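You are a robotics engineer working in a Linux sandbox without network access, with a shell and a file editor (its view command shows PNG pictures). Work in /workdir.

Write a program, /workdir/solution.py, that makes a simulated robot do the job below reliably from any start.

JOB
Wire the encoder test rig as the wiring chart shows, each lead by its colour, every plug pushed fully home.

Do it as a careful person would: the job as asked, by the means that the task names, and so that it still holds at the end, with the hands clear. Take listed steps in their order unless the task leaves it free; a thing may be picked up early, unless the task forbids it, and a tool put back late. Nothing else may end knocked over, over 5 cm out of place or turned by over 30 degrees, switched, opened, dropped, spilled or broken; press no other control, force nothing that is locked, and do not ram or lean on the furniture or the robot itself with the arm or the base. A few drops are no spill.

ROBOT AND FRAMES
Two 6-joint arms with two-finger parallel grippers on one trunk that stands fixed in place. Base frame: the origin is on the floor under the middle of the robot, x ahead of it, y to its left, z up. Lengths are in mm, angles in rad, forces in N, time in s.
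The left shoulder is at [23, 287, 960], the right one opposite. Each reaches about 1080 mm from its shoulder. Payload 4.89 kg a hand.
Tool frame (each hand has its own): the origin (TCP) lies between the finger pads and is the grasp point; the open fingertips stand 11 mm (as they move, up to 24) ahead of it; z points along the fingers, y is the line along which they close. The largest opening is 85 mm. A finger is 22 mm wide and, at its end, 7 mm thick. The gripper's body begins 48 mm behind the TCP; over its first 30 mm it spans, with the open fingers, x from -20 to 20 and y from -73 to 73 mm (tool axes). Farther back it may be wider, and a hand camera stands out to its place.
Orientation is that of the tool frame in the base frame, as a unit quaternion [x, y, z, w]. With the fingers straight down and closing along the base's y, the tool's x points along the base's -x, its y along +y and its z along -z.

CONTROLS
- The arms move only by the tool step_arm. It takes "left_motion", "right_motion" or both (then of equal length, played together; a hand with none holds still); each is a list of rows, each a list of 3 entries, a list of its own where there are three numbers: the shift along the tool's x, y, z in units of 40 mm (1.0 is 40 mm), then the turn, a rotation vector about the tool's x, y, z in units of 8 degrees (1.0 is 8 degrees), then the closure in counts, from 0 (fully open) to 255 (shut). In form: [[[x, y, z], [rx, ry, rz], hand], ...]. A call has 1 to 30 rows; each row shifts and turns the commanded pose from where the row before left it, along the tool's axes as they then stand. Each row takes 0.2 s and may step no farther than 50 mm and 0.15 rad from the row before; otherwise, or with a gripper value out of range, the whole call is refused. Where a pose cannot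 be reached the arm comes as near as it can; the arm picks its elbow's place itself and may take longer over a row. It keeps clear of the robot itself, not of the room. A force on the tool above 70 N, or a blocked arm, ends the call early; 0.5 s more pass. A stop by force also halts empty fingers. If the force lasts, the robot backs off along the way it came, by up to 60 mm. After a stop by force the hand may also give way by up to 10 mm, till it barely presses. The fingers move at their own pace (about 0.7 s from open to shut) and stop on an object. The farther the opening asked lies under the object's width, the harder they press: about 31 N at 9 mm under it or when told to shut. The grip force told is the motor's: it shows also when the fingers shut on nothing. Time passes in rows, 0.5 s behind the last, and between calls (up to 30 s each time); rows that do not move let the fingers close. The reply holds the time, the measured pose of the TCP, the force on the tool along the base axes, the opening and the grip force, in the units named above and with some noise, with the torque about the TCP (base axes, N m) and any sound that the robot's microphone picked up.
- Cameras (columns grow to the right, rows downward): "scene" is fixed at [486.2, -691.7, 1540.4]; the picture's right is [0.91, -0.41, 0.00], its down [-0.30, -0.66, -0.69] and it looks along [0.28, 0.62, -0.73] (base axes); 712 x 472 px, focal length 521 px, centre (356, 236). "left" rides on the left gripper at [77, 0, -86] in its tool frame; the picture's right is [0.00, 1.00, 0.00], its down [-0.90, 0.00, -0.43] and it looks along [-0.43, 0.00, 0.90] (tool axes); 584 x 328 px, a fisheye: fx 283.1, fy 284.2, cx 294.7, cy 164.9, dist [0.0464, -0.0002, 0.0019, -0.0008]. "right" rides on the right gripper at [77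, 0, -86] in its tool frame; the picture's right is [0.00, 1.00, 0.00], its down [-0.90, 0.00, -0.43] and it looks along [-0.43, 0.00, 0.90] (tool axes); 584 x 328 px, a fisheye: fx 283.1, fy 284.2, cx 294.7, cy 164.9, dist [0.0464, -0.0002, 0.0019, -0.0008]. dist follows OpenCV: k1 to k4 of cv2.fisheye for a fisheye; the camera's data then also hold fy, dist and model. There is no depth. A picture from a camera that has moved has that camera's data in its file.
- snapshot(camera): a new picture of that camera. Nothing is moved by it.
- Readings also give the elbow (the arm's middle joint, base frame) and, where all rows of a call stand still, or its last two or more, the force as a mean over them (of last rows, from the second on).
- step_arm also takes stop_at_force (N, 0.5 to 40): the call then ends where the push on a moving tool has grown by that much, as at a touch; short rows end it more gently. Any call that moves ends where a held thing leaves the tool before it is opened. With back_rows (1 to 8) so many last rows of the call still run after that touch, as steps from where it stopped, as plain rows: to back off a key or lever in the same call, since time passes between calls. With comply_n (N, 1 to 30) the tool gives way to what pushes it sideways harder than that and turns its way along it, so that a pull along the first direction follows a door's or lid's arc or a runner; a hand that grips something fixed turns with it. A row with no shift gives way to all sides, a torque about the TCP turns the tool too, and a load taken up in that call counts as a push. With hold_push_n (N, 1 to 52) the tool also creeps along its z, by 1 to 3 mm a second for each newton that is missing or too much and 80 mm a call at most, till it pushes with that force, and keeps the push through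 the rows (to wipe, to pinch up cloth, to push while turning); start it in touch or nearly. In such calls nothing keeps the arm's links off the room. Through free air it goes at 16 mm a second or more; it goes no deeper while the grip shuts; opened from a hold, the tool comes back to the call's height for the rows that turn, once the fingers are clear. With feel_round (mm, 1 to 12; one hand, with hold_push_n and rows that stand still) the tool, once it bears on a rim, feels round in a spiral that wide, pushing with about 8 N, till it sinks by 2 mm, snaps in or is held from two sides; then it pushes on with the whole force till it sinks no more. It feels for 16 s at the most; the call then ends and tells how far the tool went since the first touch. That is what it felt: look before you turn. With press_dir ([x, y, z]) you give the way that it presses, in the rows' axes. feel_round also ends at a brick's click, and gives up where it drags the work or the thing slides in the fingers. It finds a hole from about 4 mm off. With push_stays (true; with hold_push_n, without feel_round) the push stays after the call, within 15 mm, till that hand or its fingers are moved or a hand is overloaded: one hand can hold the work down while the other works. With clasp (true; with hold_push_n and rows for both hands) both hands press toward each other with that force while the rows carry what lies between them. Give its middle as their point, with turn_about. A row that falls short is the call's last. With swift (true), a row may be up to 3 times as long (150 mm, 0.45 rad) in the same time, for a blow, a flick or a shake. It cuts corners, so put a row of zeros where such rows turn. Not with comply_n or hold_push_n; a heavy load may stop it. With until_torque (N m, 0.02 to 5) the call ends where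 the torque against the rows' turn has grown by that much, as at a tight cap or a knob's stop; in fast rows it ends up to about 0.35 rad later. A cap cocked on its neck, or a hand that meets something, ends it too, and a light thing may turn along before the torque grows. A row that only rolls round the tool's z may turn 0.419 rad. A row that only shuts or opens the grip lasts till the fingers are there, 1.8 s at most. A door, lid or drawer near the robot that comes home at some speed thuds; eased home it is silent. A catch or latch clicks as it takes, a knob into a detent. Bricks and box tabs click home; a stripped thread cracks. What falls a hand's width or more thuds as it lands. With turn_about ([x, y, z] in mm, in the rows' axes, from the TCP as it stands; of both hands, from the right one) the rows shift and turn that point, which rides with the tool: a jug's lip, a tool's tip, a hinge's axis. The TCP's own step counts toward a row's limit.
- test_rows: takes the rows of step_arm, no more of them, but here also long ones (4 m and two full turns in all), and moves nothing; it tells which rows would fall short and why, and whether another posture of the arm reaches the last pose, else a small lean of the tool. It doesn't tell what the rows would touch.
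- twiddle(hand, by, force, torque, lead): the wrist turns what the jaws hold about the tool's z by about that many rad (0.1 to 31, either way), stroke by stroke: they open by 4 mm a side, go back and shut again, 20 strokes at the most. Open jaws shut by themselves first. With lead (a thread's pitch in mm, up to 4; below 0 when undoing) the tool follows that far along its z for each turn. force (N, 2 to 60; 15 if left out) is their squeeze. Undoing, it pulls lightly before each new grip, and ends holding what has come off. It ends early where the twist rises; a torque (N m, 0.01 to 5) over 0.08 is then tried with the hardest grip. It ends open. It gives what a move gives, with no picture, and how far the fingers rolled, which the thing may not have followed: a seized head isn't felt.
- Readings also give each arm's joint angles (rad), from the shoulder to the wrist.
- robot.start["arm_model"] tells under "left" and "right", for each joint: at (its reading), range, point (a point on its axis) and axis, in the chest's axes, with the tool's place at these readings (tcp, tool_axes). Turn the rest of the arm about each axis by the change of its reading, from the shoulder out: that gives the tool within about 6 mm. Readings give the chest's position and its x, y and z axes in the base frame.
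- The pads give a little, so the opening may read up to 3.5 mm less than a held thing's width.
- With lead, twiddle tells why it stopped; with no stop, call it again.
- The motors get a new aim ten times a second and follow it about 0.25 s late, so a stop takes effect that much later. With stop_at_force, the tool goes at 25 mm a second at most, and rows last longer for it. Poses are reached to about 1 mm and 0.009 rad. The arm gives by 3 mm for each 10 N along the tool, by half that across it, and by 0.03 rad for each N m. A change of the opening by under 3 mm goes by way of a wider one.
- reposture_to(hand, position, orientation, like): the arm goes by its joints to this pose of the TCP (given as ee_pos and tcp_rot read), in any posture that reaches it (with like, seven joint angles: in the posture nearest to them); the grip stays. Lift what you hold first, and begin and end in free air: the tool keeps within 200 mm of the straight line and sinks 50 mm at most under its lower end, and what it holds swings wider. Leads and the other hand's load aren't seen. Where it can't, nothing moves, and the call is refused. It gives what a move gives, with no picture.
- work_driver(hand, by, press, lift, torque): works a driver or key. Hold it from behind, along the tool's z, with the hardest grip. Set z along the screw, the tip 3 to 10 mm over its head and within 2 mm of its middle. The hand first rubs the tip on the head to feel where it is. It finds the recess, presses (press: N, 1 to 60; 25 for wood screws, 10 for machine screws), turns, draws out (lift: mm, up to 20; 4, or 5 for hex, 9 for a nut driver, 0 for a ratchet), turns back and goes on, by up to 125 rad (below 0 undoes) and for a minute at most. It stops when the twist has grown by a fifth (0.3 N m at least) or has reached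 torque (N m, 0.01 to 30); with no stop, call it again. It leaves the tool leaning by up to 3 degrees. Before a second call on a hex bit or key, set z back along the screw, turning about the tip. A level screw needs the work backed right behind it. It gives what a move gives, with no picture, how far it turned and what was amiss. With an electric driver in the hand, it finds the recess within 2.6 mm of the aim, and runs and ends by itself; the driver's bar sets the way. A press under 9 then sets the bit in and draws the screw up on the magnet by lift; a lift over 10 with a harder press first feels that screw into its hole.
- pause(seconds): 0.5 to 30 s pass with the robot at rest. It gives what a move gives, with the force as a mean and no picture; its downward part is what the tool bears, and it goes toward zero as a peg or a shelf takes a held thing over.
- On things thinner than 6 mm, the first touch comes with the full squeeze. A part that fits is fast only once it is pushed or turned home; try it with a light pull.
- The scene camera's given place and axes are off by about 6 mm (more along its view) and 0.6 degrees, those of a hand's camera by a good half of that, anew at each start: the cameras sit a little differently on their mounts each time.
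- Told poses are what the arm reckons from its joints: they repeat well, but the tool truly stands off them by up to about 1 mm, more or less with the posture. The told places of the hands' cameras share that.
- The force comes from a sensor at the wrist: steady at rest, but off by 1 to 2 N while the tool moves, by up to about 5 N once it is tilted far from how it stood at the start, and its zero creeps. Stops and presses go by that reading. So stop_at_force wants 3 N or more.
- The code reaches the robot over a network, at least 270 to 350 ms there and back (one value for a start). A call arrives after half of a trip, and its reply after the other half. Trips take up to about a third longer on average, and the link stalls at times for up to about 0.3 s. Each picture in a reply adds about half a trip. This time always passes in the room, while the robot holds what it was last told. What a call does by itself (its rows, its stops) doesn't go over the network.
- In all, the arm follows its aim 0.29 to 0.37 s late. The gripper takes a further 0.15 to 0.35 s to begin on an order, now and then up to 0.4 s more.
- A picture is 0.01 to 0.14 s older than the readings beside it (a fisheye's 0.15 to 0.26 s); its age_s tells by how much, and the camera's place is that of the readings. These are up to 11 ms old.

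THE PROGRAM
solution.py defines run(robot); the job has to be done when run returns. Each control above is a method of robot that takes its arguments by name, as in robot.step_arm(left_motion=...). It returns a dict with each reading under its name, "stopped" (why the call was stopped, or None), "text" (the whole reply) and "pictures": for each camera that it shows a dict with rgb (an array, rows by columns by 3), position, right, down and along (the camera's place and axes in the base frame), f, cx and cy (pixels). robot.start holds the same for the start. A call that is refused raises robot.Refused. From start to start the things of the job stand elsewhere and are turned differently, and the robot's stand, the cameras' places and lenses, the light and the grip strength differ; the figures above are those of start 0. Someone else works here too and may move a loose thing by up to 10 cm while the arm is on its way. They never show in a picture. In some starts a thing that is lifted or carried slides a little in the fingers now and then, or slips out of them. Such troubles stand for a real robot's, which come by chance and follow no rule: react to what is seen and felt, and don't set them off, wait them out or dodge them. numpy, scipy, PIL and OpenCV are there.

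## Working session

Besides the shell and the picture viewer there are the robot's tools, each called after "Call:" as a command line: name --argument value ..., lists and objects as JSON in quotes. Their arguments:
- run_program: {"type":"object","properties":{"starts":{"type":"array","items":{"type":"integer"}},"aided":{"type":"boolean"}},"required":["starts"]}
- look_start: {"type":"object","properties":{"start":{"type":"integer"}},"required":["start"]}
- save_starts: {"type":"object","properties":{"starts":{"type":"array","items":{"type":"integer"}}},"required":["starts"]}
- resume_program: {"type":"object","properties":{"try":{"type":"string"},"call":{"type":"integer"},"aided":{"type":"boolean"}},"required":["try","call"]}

Start 0 reads:
time: 0.0
left_ee_pos: [540.9, 147.3, 1090.0]
left_tcp_rot: [0.0, 1.0, 0.0, 0.0]
left_contact_force: [0.0, 0.0, 0.0]
left_moment: [0.0, 0.0, 0.0]
left_opening: 85.3
left_finger_force: 0.1
left_joint angles: [0.271, 0.112, 0.0, 1.588, 1.7, 1.571, 0.271]
left_elbow: [104.0, 400.9, 1382.1]
right_ee_pos: [516.5, -217.3, 1023.9]
right_tcp_rot: [-0.001, 1.0, 0.0, 0.0]
right_contact_force: [0.0, 0.0, 0.0]
right_moment: [0.0, 0.0, 0.0]
right_opening: 85.3
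right_finger_force: 0.1
right_joint angles: [0.147, 0.017, 0.0, 1.862, 1.88, 1.571, 0.145]
right_elbow: [66.1, -411.9, 1384.9]
chest position: [0.0, 0.1, 960.3]
chest axes: [[1.0, 0.0, 0.0], [0.0, 1.0, 0.0], [0.0, 0.0, 1.0]]
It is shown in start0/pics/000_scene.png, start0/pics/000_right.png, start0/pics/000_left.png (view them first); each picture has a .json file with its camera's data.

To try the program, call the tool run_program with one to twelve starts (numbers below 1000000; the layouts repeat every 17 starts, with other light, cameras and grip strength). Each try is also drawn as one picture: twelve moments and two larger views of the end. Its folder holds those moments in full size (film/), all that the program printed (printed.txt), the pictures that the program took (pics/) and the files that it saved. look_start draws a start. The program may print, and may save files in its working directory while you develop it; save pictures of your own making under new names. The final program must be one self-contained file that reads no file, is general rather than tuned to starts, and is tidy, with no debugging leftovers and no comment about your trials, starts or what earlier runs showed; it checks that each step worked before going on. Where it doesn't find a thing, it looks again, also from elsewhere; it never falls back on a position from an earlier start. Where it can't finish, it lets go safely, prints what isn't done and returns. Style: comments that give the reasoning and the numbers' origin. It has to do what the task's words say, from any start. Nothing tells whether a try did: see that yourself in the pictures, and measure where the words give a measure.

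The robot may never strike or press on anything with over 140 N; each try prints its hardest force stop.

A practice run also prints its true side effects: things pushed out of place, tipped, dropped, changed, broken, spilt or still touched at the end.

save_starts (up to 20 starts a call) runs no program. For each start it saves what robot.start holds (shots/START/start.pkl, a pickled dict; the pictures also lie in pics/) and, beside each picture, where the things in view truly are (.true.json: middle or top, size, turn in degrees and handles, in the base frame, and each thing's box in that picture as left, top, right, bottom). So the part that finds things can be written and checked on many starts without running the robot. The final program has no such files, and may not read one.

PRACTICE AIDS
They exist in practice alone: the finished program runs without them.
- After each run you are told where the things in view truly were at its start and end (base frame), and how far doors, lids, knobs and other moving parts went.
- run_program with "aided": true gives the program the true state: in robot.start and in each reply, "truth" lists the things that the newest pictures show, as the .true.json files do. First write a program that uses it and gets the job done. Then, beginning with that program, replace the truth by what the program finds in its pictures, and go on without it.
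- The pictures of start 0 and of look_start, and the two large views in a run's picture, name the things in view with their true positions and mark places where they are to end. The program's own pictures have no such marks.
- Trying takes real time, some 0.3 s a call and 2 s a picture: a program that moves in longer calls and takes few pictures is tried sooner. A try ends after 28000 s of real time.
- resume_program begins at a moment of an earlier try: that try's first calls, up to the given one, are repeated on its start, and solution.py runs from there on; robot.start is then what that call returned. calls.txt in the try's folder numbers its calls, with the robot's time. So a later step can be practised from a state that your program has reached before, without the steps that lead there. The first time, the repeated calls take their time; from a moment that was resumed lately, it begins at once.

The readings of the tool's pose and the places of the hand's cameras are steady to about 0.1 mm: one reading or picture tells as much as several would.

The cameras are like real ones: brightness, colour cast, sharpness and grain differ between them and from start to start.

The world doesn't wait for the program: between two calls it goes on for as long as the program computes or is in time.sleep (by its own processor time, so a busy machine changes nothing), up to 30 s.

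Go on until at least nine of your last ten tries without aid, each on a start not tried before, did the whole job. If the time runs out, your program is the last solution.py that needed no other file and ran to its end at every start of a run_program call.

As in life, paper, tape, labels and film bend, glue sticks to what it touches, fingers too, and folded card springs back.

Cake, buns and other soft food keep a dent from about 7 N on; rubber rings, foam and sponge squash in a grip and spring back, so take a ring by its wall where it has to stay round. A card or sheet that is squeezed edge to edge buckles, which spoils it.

```bash
cd /workdir; ls -laR . | head -50; cat start0/pics/*.json; nproc; python3 -V; python3 -c "import cv2, scipy, numpy; print(cv2.__version__, scipy.__version__, numpy.__version__)"
```

```text
.:
total 16
drwxr-xr-x  4 agent agent 4096 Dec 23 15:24 .
drwxr-xr-x 22 root  root  4096 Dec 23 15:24 ..
drwxr-xr-x  2 agent agent 4096 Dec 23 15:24 pics
drwxr-xr-x  3 agent agent 4096 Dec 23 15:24 start0

./pics:
total 8
drwxr-xr-x 2 agent agent 4096 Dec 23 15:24 .
drwxr-xr-x 4 agent agent 4096 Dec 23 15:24 ..

./start0:
total 12
drwxr-xr-x 3 agent agent 4096 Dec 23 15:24 .
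drwxr-xr-x 4 agent agent 4096 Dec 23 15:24 ..
drwxr-xr-x 2 agent agent 4096 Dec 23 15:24 pics

./start0/pics:
total 1052
drwxr-xr-x 2 agent agent   4096 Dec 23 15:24 .
drwxr-xr-x 3 agent agent   4096 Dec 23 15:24 ..
-rw-r--r-- 1 agent agent    271 Jan  1  1970 000_left.json
-rw-r--r-- 1 agent agent 287097 Jan  1  1970 000_left.png
-rw-r--r-- 1 agent agent    272 Jan  1  1970 000_right.json
-rw-r--r-- 1 agent agent 249100 Jan  1  1970 000_right.png
-rw-r--r-- 1 agent agent    197 Jan  1  1970 000_scene.json
-rw-r--r-- 1 agent agent 514944 Jan  1  1970 000_scene.png
{"position": [463.3, 147.6, 1176.0], "right": [-0.0004, 1.0, -0.0006], "down": [0.9025, 0.0007, 0.4305], "along": [0.4305, -0.0004, -0.9025], "f": 283.1, "cx": 294.7, "cy": 164.9, "fy": 284.2, "dist": [0.0464, -0.0002, 0.0019, -0.0008], "model": "fisheye", "age_s": 0.23}{"position": [439.5, -218.2, 1109.6], "right": [-0.0027, 1.0, -0.0004], "down": [0.9029, 0.0026, 0.4299], "along": [0.4299, 0.0007, -0.9029], "f": 283.1, "cx": 294.7, "cy": 164.9, "fy": 284.2, "dist": [0.0464, -0.0002, 0.0019, -0.0008], "model": "fisheye", "age_s": 0.232}{"position": [486.2, -691.7, 1540.4], "right": [0.9104, -0.4137, 0.0], "down": [-0.3008, -0.6621, -0.6864], "along": [0.2839, 0.6249, -0.7272], "f": 521.0, "cx": 356.0, "cy": 236.0, "age_s": 0.025}2
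Python 3.13.15
4.12.0 1.16.1 2.3.5
```

View /workdir/start0/pics/000_scene.png

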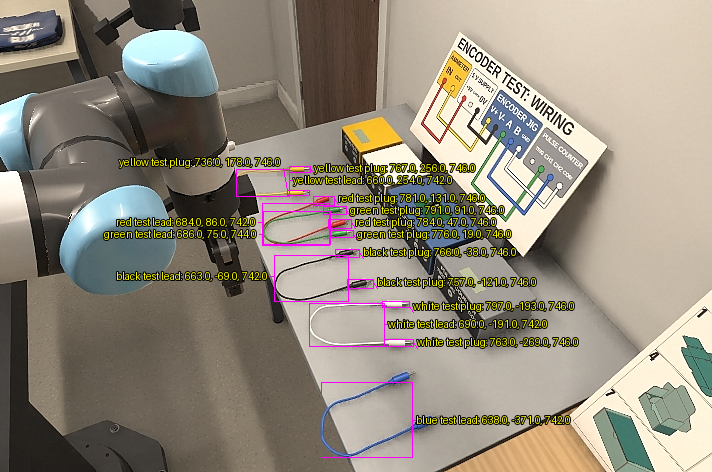

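View /workdir/start0/pics/000_right.png

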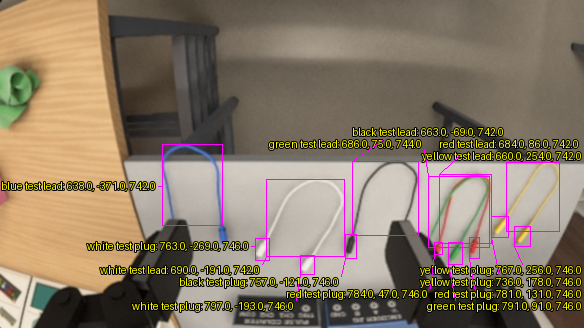

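View /workdir/start0/pics/000_left.png

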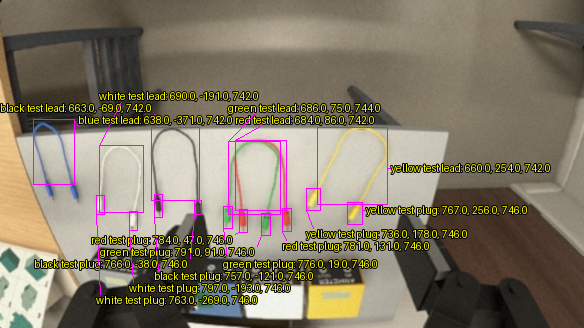

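Call:
save_starts --starts '[0,1,2,3,4,5,6,7,8,9,10,11,12,13,14,15,16]'

```text
shots/0: start.pkl, pics/000_scene.true.json, pics/000_right.true.json, pics/000_left.true.json
shots/1: start.pkl, pics/000_scene.true.json, pics/000_right.true.json, pics/000_left.true.json
shots/2: start.pkl, pics/000_scene.true.json, pics/000_right.true.json, pics/000_left.true.json
shots/3: start.pkl, pics/000_scene.true.json, pics/000_right.true.json, pics/000_left.true.json
shots/4: start.pkl, pics/000_scene.true.json, pics/000_right.true.json, pics/000_left.true.json
shots/5: start.pkl, pics/000_scene.true.json, pics/000_right.true.json, pics/000_left.true.json
shots/6: start.pkl, pics/000_scene.true.json, pics/000_right.true.json, pics/000_left.true.json
shots/7: start.pkl, pics/000_scene.true.json, pics/000_right.true.json, pics/000_left.true.json
shots/8: start.pkl, pics/000_scene.true.json, pics/000_right.true.json, pics/000_left.true.json
shots/9: start.pkl, pics/000_scene.true.json, pics/000_right.true.json, pics/000_left.true.json
shots/10: start.pkl, pics/000_scene.true.json, pics/000_right.true.json, pics/000_left.true.json
shots/11: start.pkl, pics/000_scene.true.json, pics/000_right.true.json, pics/000_left.true.json
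shots/12: start.pkl, pics/000_scene.true.json, pics/000_right.true.json, pics/000_left.true.json
shots/13: start.pkl, pics/000_scene.true.json, pics/000_right.true.json, pics/000_left.true.json
shots/14: start.pkl, pics/000_scene.true.json, pics/000_right.true.json, pics/000_left.true.json
shots/15: start.pkl, pics/000_scene.true.json, pics/000_right.true.json, pics/000_left.true.json
shots/16: start.pkl, pics/000_scene.true.json, pics/000_right.true.json, pics/000_left.true.json
```

```bash
cd /workdir; ls shots/0 shots/0/pics; cat shots/0/pics/000_scene.true.json; echo; python3 -c "
import pickle
d=pickle.load(open('shots/0/start.pkl','rb'))
for k,v in d.items():
    if k=='pictures':
        for c,p in v.items(): print(c,{a:(b if a!='rgb' else b.shape) for a,b in p.items()})
    else: print(k,':',v)
"
```

```text
shots/0:
pics
start.pkl

shots/0/pics:
000_left.json
000_left.png
000_left.true.json
000_right.json
000_right.png
000_right.true.json
000_scene.json
000_scene.png
000_scene.true.json
{"time_s": 0.0, "things": [{"name": "yellow test lead", "centre": [660.0, 254.0, 742.0], "corners": [[605.0, 239.0, 742.0], [714.0, 187.0, 746.0], [746.0, 265.0, 746.0], [635.0, 302.0, 742.0]], "top_z": 746.0, "box": [236, 169, 289, 196]}, {"name": "yellow test plug", "centre": [767.0, 256.0, 746.0], "size": [12.0, 12.0, 51.0], "yaw": -112.0, "tilt": 90, "foot_top_z": [740.0, 752.0], "box": [289, 166, 310, 172]}, {"name": "yellow test plug", "centre": [736.0, 178.0, 746.0], "size": [12.0, 12.0, 51.0], "yaw": -112.0, "tilt": 90, "foot_top_z": [740.0, 752.0], "box": [287, 190, 309, 195]}, {"name": "red test lead", "centre": [684.0, 86.0, 742.0], "corners": [[634.0, 110.0, 742.0], [641.0, 52.0, 742.0], [761.0, 48.0, 746.0], [757.0, 129.0, 746.0]], "top_z": 746.0, "box": [262, 203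, 329, 245]}, {"name": "red test plug", "centre": [781.0, 131.0, 746.0], "size": [12.0, 12.0, 51.0], "yaw": -85.0, "tilt": 90, "foot_top_z": [740.0, 752.0], "box": [313, 196, 334, 205]}, {"name": "red test plug", "centre": [784.0, 47.0, 746.0], "size": [12.0, 12.0, 51.0], "yaw": -91.0, "tilt": 90, "foot_top_z": [740.0, 752.0], "box": [328, 219, 351, 228]}, {"name": "green test lead", "centre": [686.0, 75.0, 744.0], "corners": [[631.0, 63.0, 746.0], [753.0, 24.0, 746.0], [768.0, 95.0, 746.0], [645.0, 113.0, 743.0]], "top_z": 746.0, "box": [263, 211, 330, 244]}, {"name": "green test plug", "centre": [791.0, 91.0, 746.0], "size": [12.0, 12.0, 51.0], "yaw": -102.0, "tilt": 90, "foot_top_z": [739.0, 753.0], "box": [323, 206, 346, 214]}, {"name": "green test plug", "centre": [776.0, 19.0, 746.0], "size": [12.0, 12.0, 51.0], "yaw": -102.0, "tilt": 90, "foot_top_z": [739.0, 753.0], "box": [330, 230, 353, 237]}, {"name": "black test lead", "centre": [663.0, -69.0, 742.0], "corners": [[612.0, -89.0, 742.0], [734.0, -119.0, 746.0], [743.0, -35.0, 746.0], [619.0, -34.0, 742.0]], "top_z": 746.0, "box": [274, 255, 348, 301]}, {"name": "black test plug", "centre": [766.0, -38.0, 746.0], "size": [12.0, 12.0, 51.0], "yaw": -96.0, "tilt": 90, "foot_top_z": [740.0, 752.0], "box": [335, 249, 359, 257]}, {"name": "black test plug", "centre": [757.0, -121.0, 746.0], "size": [12.0, 12.0, 51.0], "yaw": -96.0, "tilt": 90, "foot_top_z": [740.0, 752.0], "box": [347, 279, 373, 288]}, {"name": "white test lead", "centre": [690.0, -191.0, 742.0], "corners": [[635.0, -194.0, 742.0], [742.0, -260.0, 746.0], [776.0, -183.0, 746.0], [659.0, -144.0, 742.0]], "top_z": 746.0, "box": [309, 303, 384, 346]}, {"name": "white test plug", "centre": [797.0, -193.0, 746.0], "size": [12.0, 12.0, 51.0], "yaw": -114.0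, "tilt": 90, "foot_top_z": [740.0, 752.0], "box": [382, 301, 409, 307]}, {"name": "white test plug", "centre": [763.0, -269.0, 746.0], "size": [12.0, 12.0, 51.0], "yaw": -114.0, "tilt": 90, "foot_top_z": [740.0, 752.0], "box": [384, 339, 413, 346]}, {"name": "blue test lead", "centre": [638.0, -371.0, 742.0], "corners": [[590.0, -401.0, 741.0], [712.0, -415.0, 746.0], [714.0, -331.0, 746.0], [598.0, -335.0, 742.0]], "top_z": 746.0, "box": [321, 382, 412, 457]}]}
stopped : None
text : time: 0.0
left_ee_pos: [540.9, 147.3, 1090.0]
left_tcp_rot: [0.0, 1.0, 0.0, 0.0]
left_contact_force: [0.0, 0.0, 0.0]
left_moment: [0.0, 0.0, 0.0]
left_opening: 85.3
left_finger_force: 0.1
left_joint angles: [0.271, 0.112, 0.0, 1.588, 1.7, 1.571, 0.271]
left_elbow: [104.0, 400.9, 1382.1]
right_ee_pos: [516.5, -217.3, 1023.9]
right_tcp_rot: [-0.001, 1.0, 0.0, 0.0]
right_contact_force: [0.0, 0.0, 0.0]
right_moment: [0.0, 0.0, 0.0]
right_opening: 85.3
right_finger_force: 0.1
right_joint angles: [0.147, 0.017, 0.0, 1.862, 1.88, 1.571, 0.145]
right_elbow: [66.1, -411.9, 1384.9]
chest position: [0.0, 0.1, 960.3]
chest axes: [[1.0, 0.0, 0.0], [0.0, 1.0, 0.0], [0.0, 0.0, 1.0]]
time : 0.0
left_ee_pos : [540.9, 147.3, 1090.0]
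left_tcp_rot : [0.0, 1.0, 0.0, 0.0]
left_contact_force : [0.0, 0.0, 0.0]
left_moment : [0.0, 0.0, 0.0]
left_opening : 85.3
left_finger_force : 0.1
left_joint angles : [0.271, 0.112, 0.0, 1.588, 1.7, 1.571, 0.271]
left_elbow : [104.0, 400.9, 1382.1]
right_ee_pos : [516.5, -217.3, 1023.9]
right_tcp_rot : [-0.001, 1.0, 0.0, 0.0]
right_contact_force : [0.0, 0.0, 0.0]
right_moment : [0.0, 0.0, 0.0]
right_opening : 85.3
right_finger_force : 0.1
right_joint angles : [0.147, 0.017, 0.0, 1.862, 1.88, 1.571, 0.145]
right_elbow : [66.1, -411.9, 1384.9]
chest position : [0.0, 0.1, 960.3]
chest axes : [[1.0, 0.0, 0.0], [0.0, 1.0, 0.0], [0.0, 0.0, 1.0]]
scene {'position': array([ 486.2, -691.7, 1540.4]), 'right': array([ 0.9104, -0.4137,  0.    ]), 'down': array([-0.3008, -0.6621, -0.6864]), 'along': array([ 0.2839,  0.6249, -0.7272]), 'f': 521.0, 'cx': 356.0, 'cy': 236.0, 'age_s': 0.025, 'rgb': (472, 712, 3)}
right {'position': array([ 439.5, -218.2, 1109.6]), 'right': array([-2.7e-03,  1.0e+00, -4.0e-04]), 'down': array([0.9029, 0.0026, 0.4299]), 'along': array([ 4.299e-01,  7.000e-04, -9.029e-01]), 'f': 283.1, 'cx': 294.7, 'cy': 164.9, 'fy': 284.2, 'dist': array([ 0.0464, -0.0002,  0.0019, -0.0008]), 'model': 'fisheye', 'age_s': 0.232, 'rgb': (328, 584, 3)}
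left {'position': array([ 463.3,  147.6, 1176. ]), 'right': array([-4.e-04,  1.e+00, -6.e-04]), 'down': array([9.025e-01, 7.000e-04, 4.305e-01]), 'along': array([ 4.305e-01, -4.000e-04, -9.025e-01]), 'f': 283.1, 'cx': 294.7, 'cy': 164.9, 'fy': 284.2, 'dist': array([ 0.0464, -0.0002,  0.0019, -0.0008]), 'model': 'fisheye', 'age_s': 0.23, 'rgb': (328, 584, 3)}
arm_model : {'left': {'at': [0.27105, 0.1117, 0.0, 1.58808, 1.70065, 1.5708, 0.2714], 'range': [[-2.96706, 2.96706], [-1.65806, 1.95477], [0.0, 0.0], [0.03491, 2.86234], [-1.15192, 4.76475], [-2.96706, 2.96706], [-3.05433, 3.05433]], 'point': [[60.0, 420.0, 0.0], [23.1, 287.0, 0.0], [23.1, 287.0, 0.0], [103.8, 400.6, 422.4], [478.3, 296.5, 371.9], [444.3, 174.1, 371.9], [540.8, 147.3, 272.0]], 'axis': [[0.0, 0.0, -1.0], [0.2677, 0.9635, 0.0], [0.0, 0.0, 0.0], [0.2677, 0.9635, 0.0], [-0.2677, -0.9635, 0.0], [0.9635, -0.2677, 0.0008], [-0.0008, 0.0002, 1.0]], 'slides': [False, False, False, False, False, False, False], 'tcp': [540.9, 147.3, 130.0], 'tool_axes': [[-1.0, -0.0003, -0.0008], [-0.0003, 1.0, -0.0002], [0.0008, -0.0002, -1.0]]}, 'right': {'at': [0.14626, 0.01745, 0.0, 1.86192, 1.87989, 1.57097, 0.14416], 'range': [[-2.96706, 2.96706], [-1.65806, 1.95477], [0.0, 0.0], [0.03491, 2.86234], [-1.15192, 4.76475], [-2.96706, 2.96706], [-3.05433, 3.05433]], 'point': [[60.0, -420.0, 0.0], [39.9, -283.5, 0.0], [39.9, -283.5, 0.0], [66.3, -412.0, 424.9], [435.8, -357.6, 305.9], [417.3, -232.0, 305.9], [516.3, -217.4, 205.9]], 'axis': [[0.0, 0.0, 1.0], [-0.1457, 0.9893, 0.0], [0.0, 0.0, 0.0], [-0.1457, 0.9893, 0.0], [0.1457, -0.9893, 0.0], [-0.9893, -0.1457, -0.0005], [0.0005, -0.0001, -1.0]], 'slides': [False, False, False, False, False, False, False], 'tcp': [516.4, -217.4, 63.9], 'tool_axes': [[-1.0, -0.0019, -0.0005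], [-0.0019, 1.0, -0.0001], [0.0005, -0.0001, -1.0]]}}
```

```bash
cd /workdir; mkdir -p v; cat > mont.py <<'E'
import cv2, numpy as np, sys
def mont(files, cols, scale=1.0, labels=None):
    ims=[cv2.imread(f) if isinstance(f,str) else f for f in files]
    ims=[cv2.resize(i,None,fx=scale,fy=scale,interpolation=cv2.INTER_CUBIC if scale>1 else cv2.INTER_AREA) for i in ims]
    h=max(i.shape[0] for i in ims); w=max(i.shape[1] for i in ims)
    rows=(len(ims)+cols-1)//cols
    o=np.zeros((rows*h,cols*w,3),np.uint8)
    for k,i in enumerate(ims):
        r,c=divmod(k,cols); o[r*h:r*h+i.shape[0],c*w:c*w+i.shape[1]]=i
        cv2.putText(o,str(labels[k] if labels else k),(c*w+4,r*h+18),0,0.6,(0,0,255),2)
    return o
if __name__=='__main__':
    out,cols,scale=sys.argv[1],int(sys.argv[2]),float(sys.argv[3])
    import os
    cv2.imwrite(out,mont(sys.argv[4:],cols,scale,[os.path.basename(f)[:-4] for f in sys.argv[4:]]))
E
python3 -c "
from mont import *
cv2.imwrite('v/a.png',mont([f'shots/{i}/pics/000_scene.png' for i in range(0,9)],3,0.9))
cv2.imwrite('v/b.png',mont([f'shots/{i}/pics/000_scene.png' for i in range(9,17)],3,0.9,list(range(9,17))))
im=cv2.imread('shots/0/pics/000_scene.png')
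cv2.imwrite('v/c.png',cv2.resize(im[20:400,220:660],None,fx=3,fy=3,interpolation=cv2.INTER_CUBIC))
"
```

```text
(no output)
```

View /workdir/v/a.png

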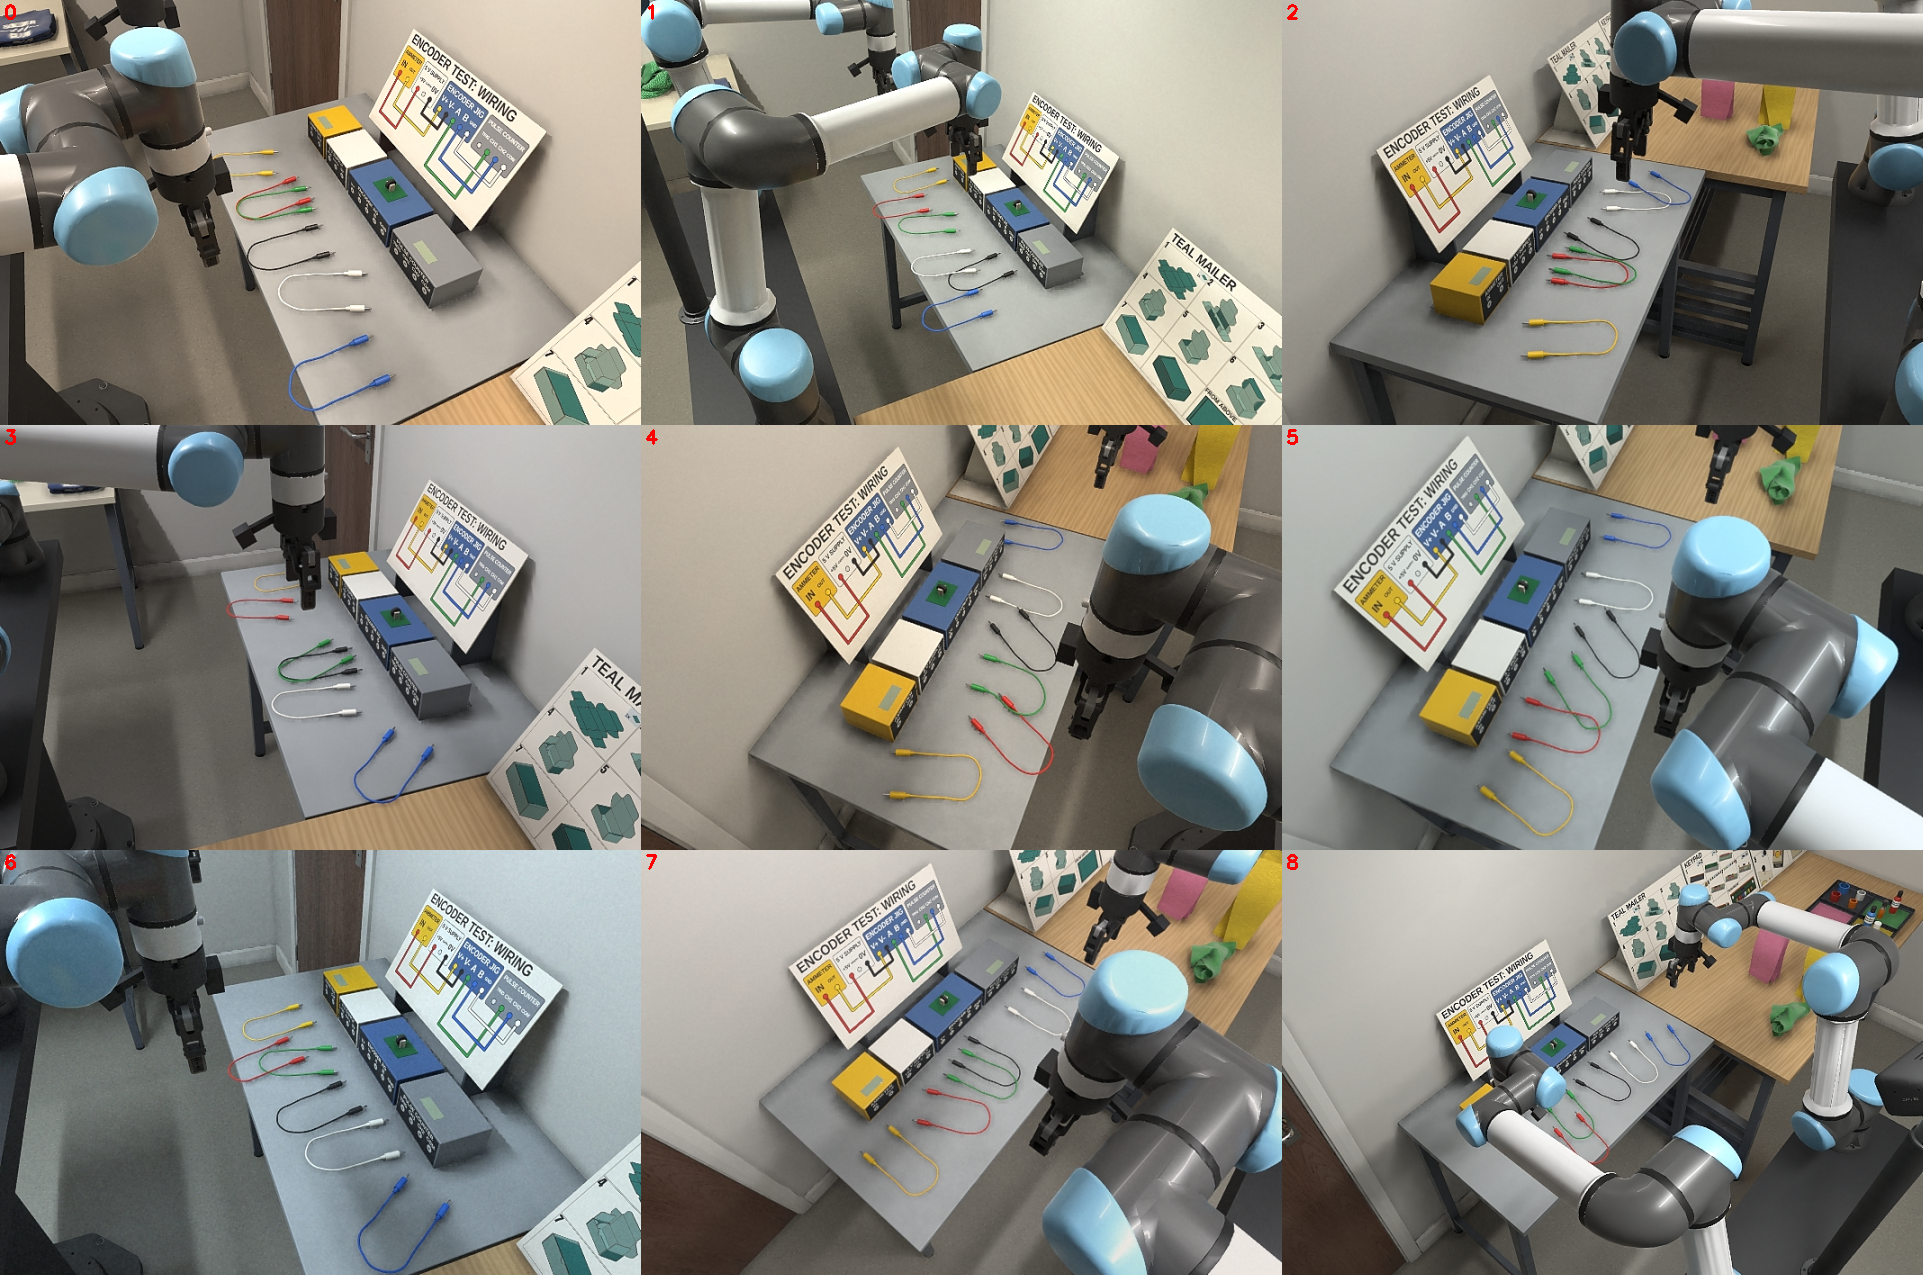

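View /workdir/v/b.png

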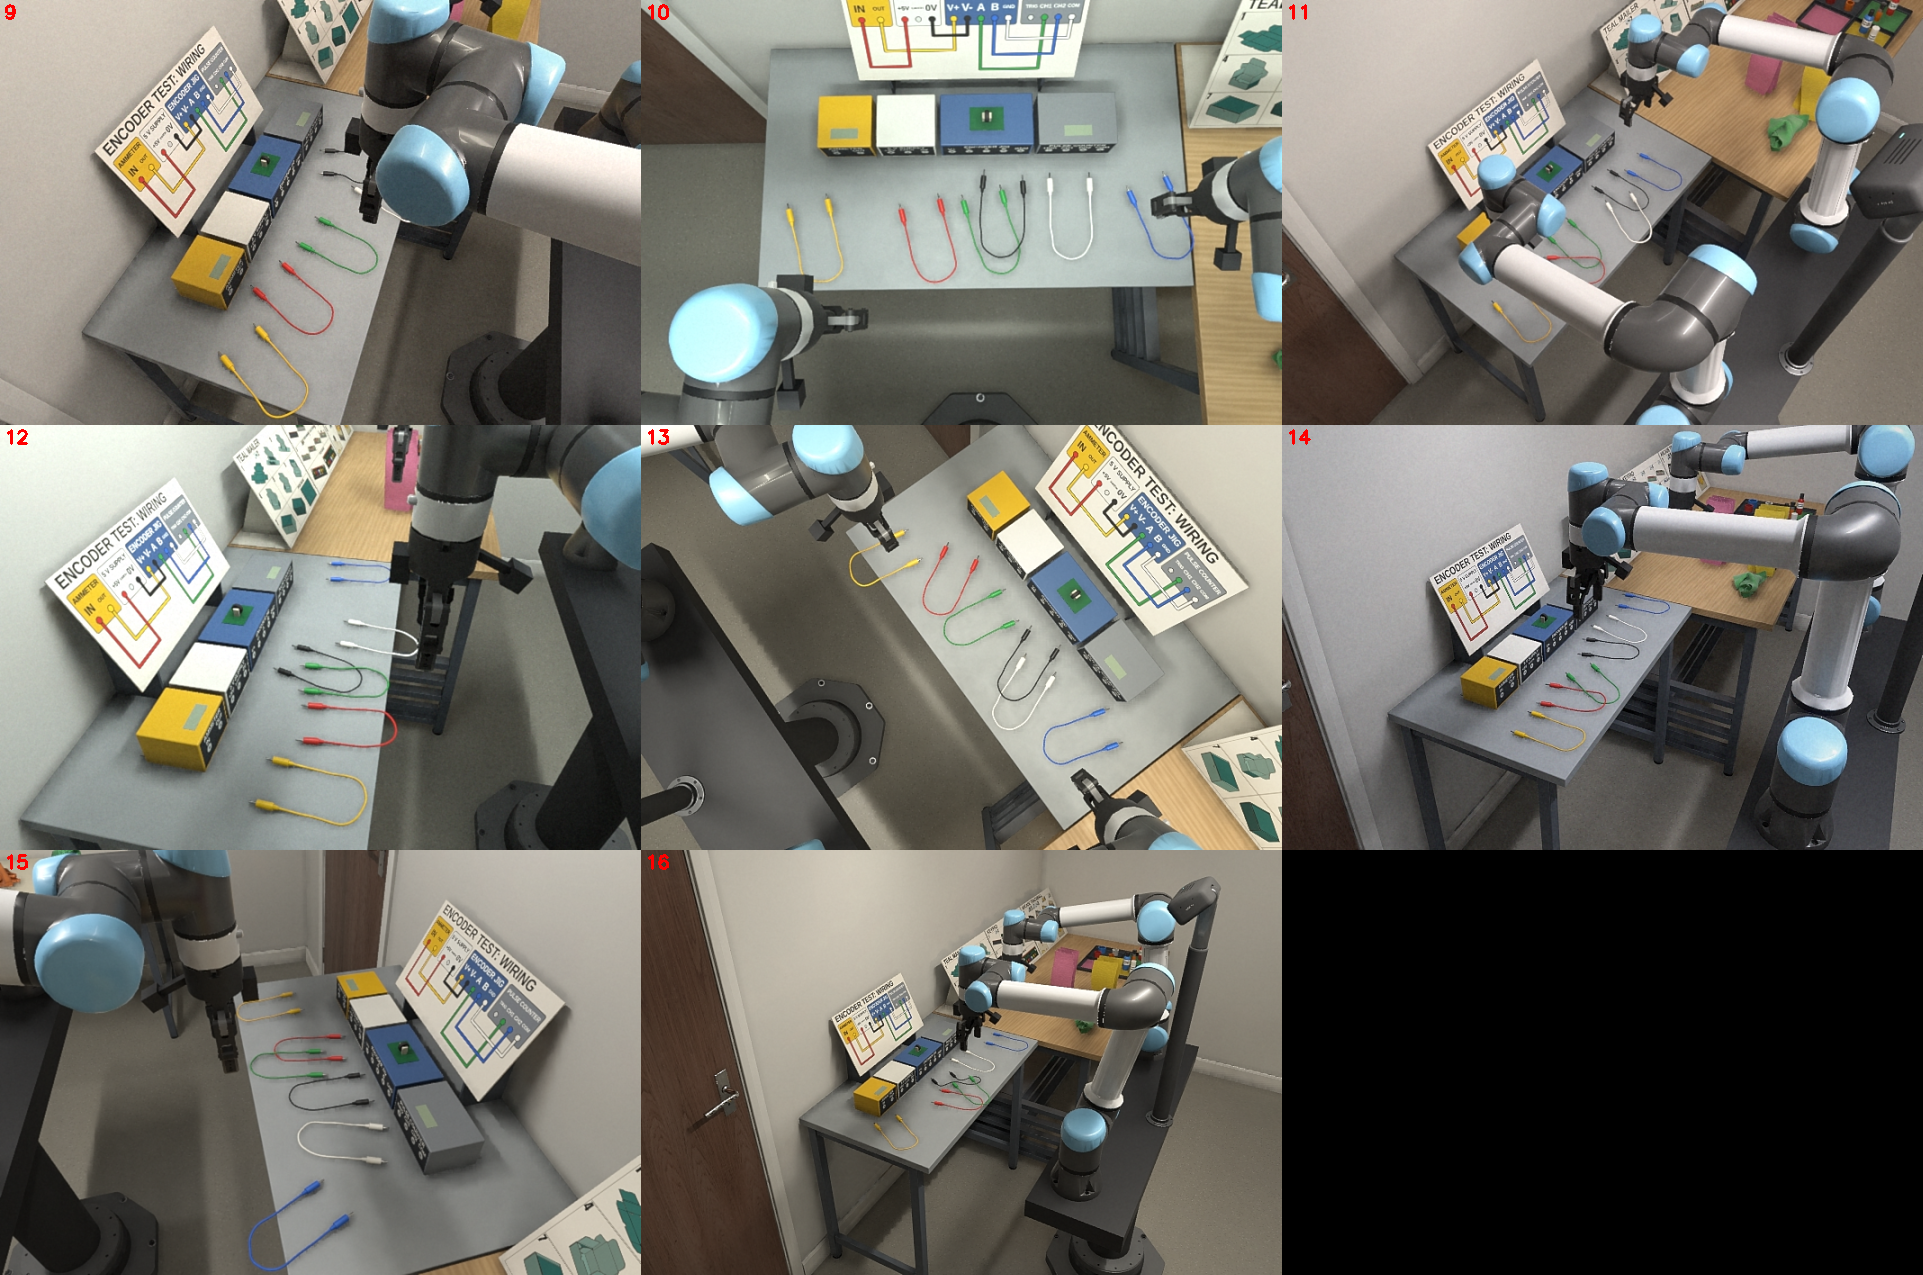

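View /workdir/v/c.png

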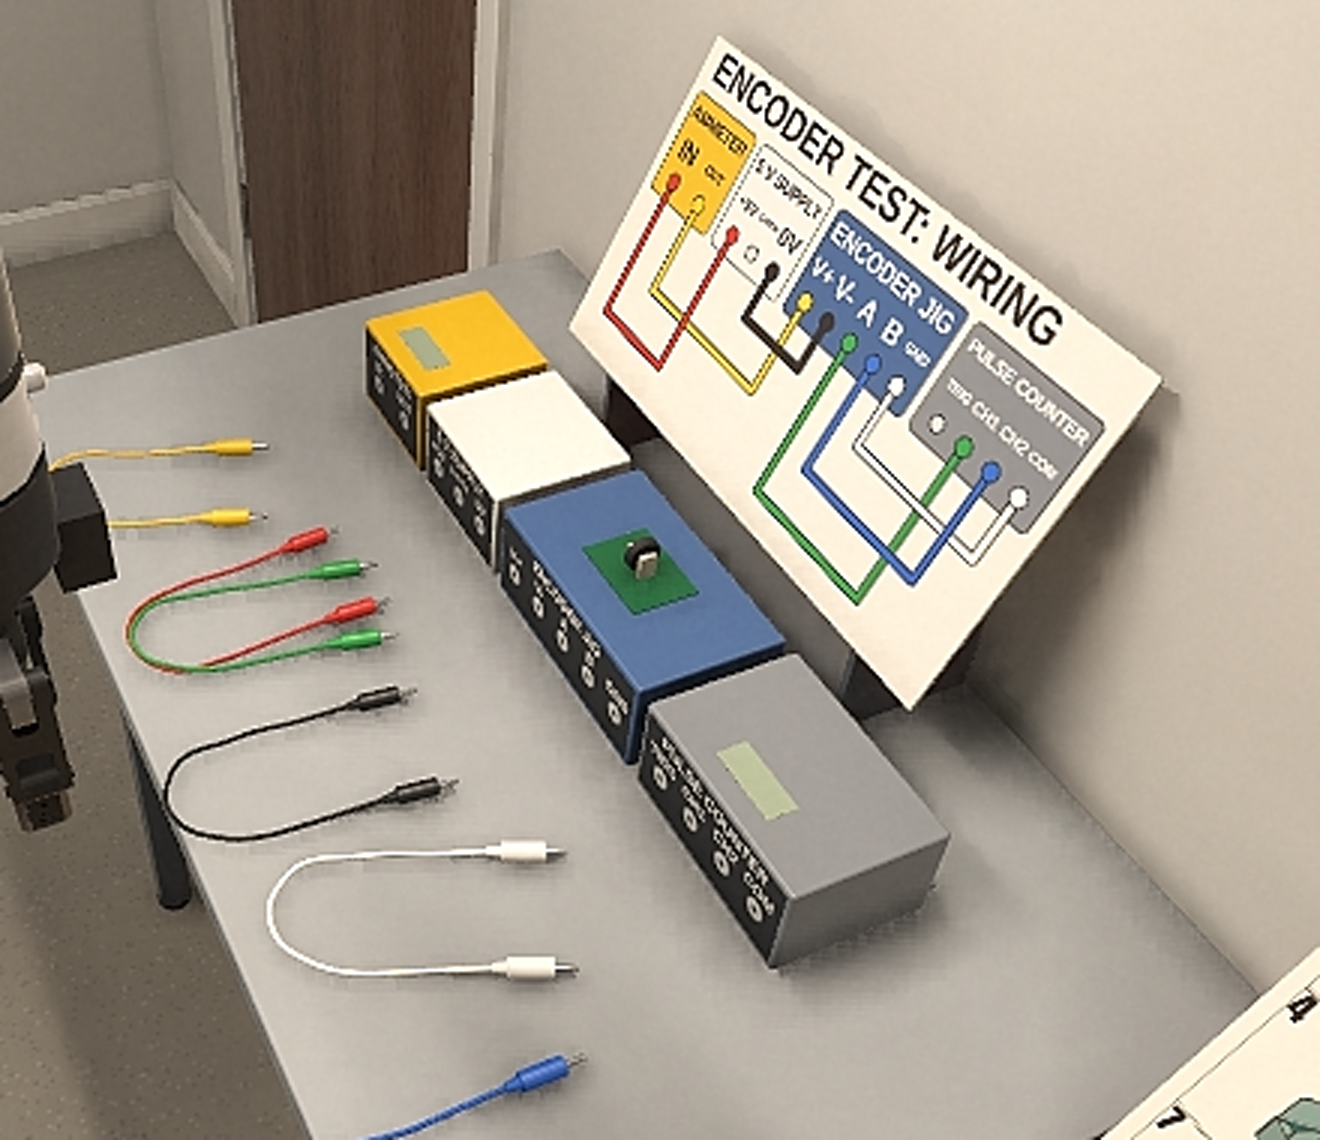

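```bash
cd /workdir; python3 -c "
import json,pickle,numpy as np
names=set()
for s in range(17):
    d=pickle.load(open(f'shots/{s}/start.pkl','rb'))
    T={}
    for c in ['scene','left','right']:
        for t in json.load(open(f'shots/{s}/pics/000_{c}.true.json'))['things']:
            T[(t['name'],tuple(t['centre']))]=t; names.add(t['name'])
    print(s,d['left_ee_pos'],d['right_ee_pos'],d['left_tcp_rot'],d['chest position'],d['chest axes'][0], d['pictures']['scene']['rgb'].shape,d['pictures']['left']['rgb'].shape,d['pictures']['left']['f'])
    print('   ',' '.join('%s(%d,%d,%d|%d)'%(k[0][:3],*k[1],t['yaw']+90) for k,t in sorted(T.items(),key=lambda a:-a[0][1][1]) if 'plug' in k[0]))
print(names)
"
python3 -c "
from mont import *
cv2.imwrite('v/a.png',mont([f'shots/{i}/pics/000_{c}.png' for i in range(0,9) for c in ['left','right']][:18],3,1.0))
"
```

```text
0 [540.9, 147.3, 1090.0] [516.5, -217.3, 1023.9] [0.0, 1.0, 0.0, 0.0] [0.0, 0.1, 960.3] [1.0, 0.0, 0.0] (472, 712, 3) (328, 584, 3) 283.1
    yel(767,256,746|-22) yel(736,178,746|-22) red(781,131,746|5) gre(791,91,746|-12) red(784,47,746|-1) gre(776,19,746|-12) bla(766,-38,746|-6) bla(757,-121,746|-6) whi(797,-193,746|-24) whi(763,-269,746|-24)
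1 [507.6, 310.8, 1099.8] [544.9, -131.2, 1130.4] [0.0, 1.0, 0.0, -0.001] [-0.0, -0.0, 960.1] [1.0, 0.0, 0.0] (472, 712, 3) (328, 584, 3) 283.1
    yel(689,441,746|2) yel(693,357,746|2) red(595,311,746|-10) red(580,229,746|-10) gre(644,178,746|-21) gre(614,100,746|-21) whi(614,-3,746|-15) bla(674,-53,746|5) whi(592,-84,747|-16) bla(681,-136,746|5)
2 [529.5, 184.4, 1100.3] [646.6, -310.0, 1041.8] [0.0, 1.0, 0.0, 0.0] [0.1, -0.1, 959.9] [1.0, 0.0004, 0.0] (472, 712, 3) (328, 584, 3) 283.1
    yel(662,324,746|24) yel(696,247,746|24) red(706,117,746|8) gre(715,83,746|4) red(740,36,746|13) gre(713,-1,746|0) bla(739,-47,746|-20) bla(710,-126,746|-20) whi(691,-192,746|23) whi(724,-269,746|23)
3 [569.7, 180.8, 1079.6] [643.4, -435.9, 1100.7] [0.0, 1.0, 0.0, 0.0] [-0.1, 0.1, 960.0] [1.0, 0.0, 0.0] (472, 712, 3) (328, 584, 3) 283.1
    yel(840,256,746|1) yel(842,172,746|1) red(754,97,746|-22) red(722,20,746|-22) gre(789,-116,746|22) bla(819,-154,746|0) gre(820,-193,746|21) bla(813,-238,746|-3) whi(780,-283,746|-11) whi(764,-366,746|-11)
4 [522.8, 201.9, 1084.5] [636.7, -406.7, 1024.4] [0.0, 1.0, 0.0, 0.0] [-0.1, -0.0, 960.0] [1.0, 0.0, 0.0] (472, 712, 3) (328, 584, 3) 283.1
    yel(783,324,746|22) yel(814,246,746|22) red(705,129,746|-27) red(667,54,746|-27) gre(738,49,746|4) gre(744,-35,746|4) bla(764,-119,746|-34) bla(717,-189,746|-34) whi(798,-205,746|0) whi(797,-289,746|0)
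5 [551.2, 101.3, 1082.0] [598.6, -307.1, 1111.3] [0.0, 1.0, 0.0, 0.0] [-0.0, 0.2, 960.2] [1.0, 0.0004, 0.0] (472, 712, 3) (328, 584, 3) 283.1
    yel(831,254,746|-14) yel(811,172,746|-14) red(825,133,746|6) red(833,54,746|1) gre(823,-13,746|-36) gre(783,-73,746|-36) bla(808,-146,746|-37) bla(756,-212,746|-37) whi(827,-225,746|11) whi(843,-308,746|11)
6 [596.8, 267.6, 1122.3] [517.7, -215.1, 1057.5] [0.0, 1.0, 0.0, 0.0] [-0.2, 0.0, 960.1] [1.0, 0.0, 0.0] (472, 712, 3) (328, 584, 3) 283.1
    yel(798,249,746|7) yel(808,165,746|7) red(732,124,746|13) gre(821,61,746|-17) red(746,43,746|9) gre(796,-19,746|-16) bla(799,-62,746|9) bla(812,-145,746|9) whi(837,-190,746|-3) whi(832,-274,746|-3)
7 [514.8, 221.9, 1129.8] [660.5, -189.9, 1058.2] [0.0, 1.0, 0.0, 0.0] [0.1, -0.1, 960.1] [1.0, 0.0, 0.0] (472, 712, 3) (328, 584, 3) 283.1
    yel(829,398,746|1) yel(830,314,746|1) red(790,256,746|26) red(827,180,746|26) gre(813,118,746|13) bla(830,78,746|10) gre(831,36,746|12) bla(845,-5,746|10) whi(819,-152,746|2) whi(822,-236,746|2)
8 [657.0, 243.1, 1028.6] [658.3, -441.3, 1027.0] [0.0, 1.0, 0.0, 0.0] [-0.0, 0.1, 959.9] [1.0, 0.0, 0.0] (472, 712, 3) (328, 584, 3) 283.1
    yel(762,210,746|-3) yel(757,126,746|-3) red(701,83,746|-10) gre(787,37,746|-13) red(687,0,747|-11) gre(768,-45,746|-13) bla(777,-98,746|8) bla(789,-181,746|8) whi(768,-254,746|-13) whi(749,-335,746|-13)
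9 [537.6, 158.9, 1073.1] [528.5, -187.4, 1111.1] [0.0, 1.0, 0.0, 0.0] [-0.1, 0.1, 960.1] [1.0, 0.0, 0.0] (472, 712, 3) (328, 584, 3) 283.1
    yel(743,378,746|-28) yel(704,303,746|-28) red(744,226,746|-24) red(710,149,746|-24) gre(692,86,746|-12) gre(675,3,746|-12) whi(622,-113,746|-23) bla(715,-144,746|16) whi(589,-190,746|-23) bla(738,-224,746|16)
10 [510.5, 233.2, 1122.1] [663.0, -310.3, 1043.9] [-0.001, 1.0, 0.0, 0.001] [-0.2, -0.0, 959.9] [1.0, 0.0004, 0.0] (472, 712, 3) (328, 584, 3) 283.1
    yel(714,407,746|14) yel(735,325,746|14) red(711,169,746|14) red(732,87,746|14) gre(728,36,746|14) bla(782,-4,746|-7) gre(749,-45,746|14) bla(769,-88,746|2) whi(773,-145,746|0) whi(772,-229,746|0)
11 [587.4, 289.2, 1044.4] [592.1, -221.1, 1074.1] [0.0, 1.0, 0.0, 0.0] [-0.1, 0.1, 960.1] [1.0, 0.0, 0.0] (472, 712, 3) (328, 584, 3) 283.1
    yel(636,353,746|-11) yel(621,270,746|-11) red(569,206,746|38) red(621,141,746|38) gre(665,92,746|-8) gre(653,9,746|-8) whi(600,-110,746|-26) bla(667,-139,746|2) whi(563,-185,746|-27) bla(670,-223,746|2)
12 [516.1, 330.1, 1048.0] [590.9, -228.9, 1059.9] [0.0, 1.0, 0.0, 0.0] [-0.1, 0.0, 960.1] [1.0, 0.0, 0.0] (472, 712, 3) (328, 584, 3) 283.1
    yel(725,424,746|-2) yel(722,340,746|-2) red(681,287,746|7) red(691,204,746|7) gre(707,166,746|4) bla(774,123,746|-15) gre(722,94,746|5) bla(753,41,746|-8) whi(660,9,746|-4) whi(655,-74,746|-4)
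13 [609.9, 159.9, 1033.8] [627.4, -464.3, 1076.8] [0.0, 1.0, 0.0, 0.0] [0.0, 0.0, 959.9] [1.0, 0.0, 0.0] (472, 712, 3) (328, 584, 3) 283.1
    yel(664,230,746|-10) yel(649,148,746|-10) red(728,126,746|28) red(769,53,746|29) gre(769,-40,746|-11) gre(748,-121,746|-14) bla(765,-164,746|21) whi(713,-212,746|22) bla(793,-243,746|20) whi(743,-290,746|21)
14 [568.1, 320.0, 1123.8] [561.4, -240.2, 1066.7] [0.0, 1.0, 0.0, 0.0] [0.1, -0.2, 960.2] [1.0, 0.0, 0.0] (472, 712, 3) (328, 584, 3) 283.1
    yel(732,391,746|1) yel(734,306,746|1) red(734,259,746|14) red(754,177,746|14) gre(734,120,746|-29) gre(692,48,746|-30) bla(746,1,746|18) bla(772,-79,746|18) whi(785,-153,746|-11) whi(768,-235,746|-11)
15 [547.2, 120.0, 1054.4] [572.7, -258.3, 1034.8] [0.0, 1.0, 0.0, 0.0] [-0.1, 0.0, 960.1] [1.0, 0.0, 0.0] (472, 712, 3) (328, 584, 3) 283.1
    yel(759,278,746|3) yel(764,194,746|3) red(841,60,746|-13) gre(777,16,746|-11) red(822,-22,746|-13) gre(761,-65,746|-11) bla(844,-89,746|-5) bla(837,-173,746|-5) whi(843,-246,746|-23) whi(811,-323,746|-23)
16 [473.5, 300.1, 1103.4] [564.7, -197.3, 1050.3] [0.0, 1.0, 0.0, 0.0] [-0.0, 0.1, 960.0] [1.0, 0.0, 0.0] (472, 712, 3) (328, 584, 3) 283.1
    yel(766,433,746|-28) yel(727,359,746|-28) red(651,218,746|12) red(667,139,746|15) bla(736,102,746|-27) gre(653,86,746|-32) bla(696,29,746|-28) gre(616,18,746|-35) whi(739,-64,746|-7) whi(728,-147,746|-7)
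{'white test plug', 'yellow test plug', 'red test lead', 'blue test lead', 'green test lead', 'yellow test lead', 'black test lead', 'red test plug', 'green test plug', 'white test lead', 'black test plug'}
```

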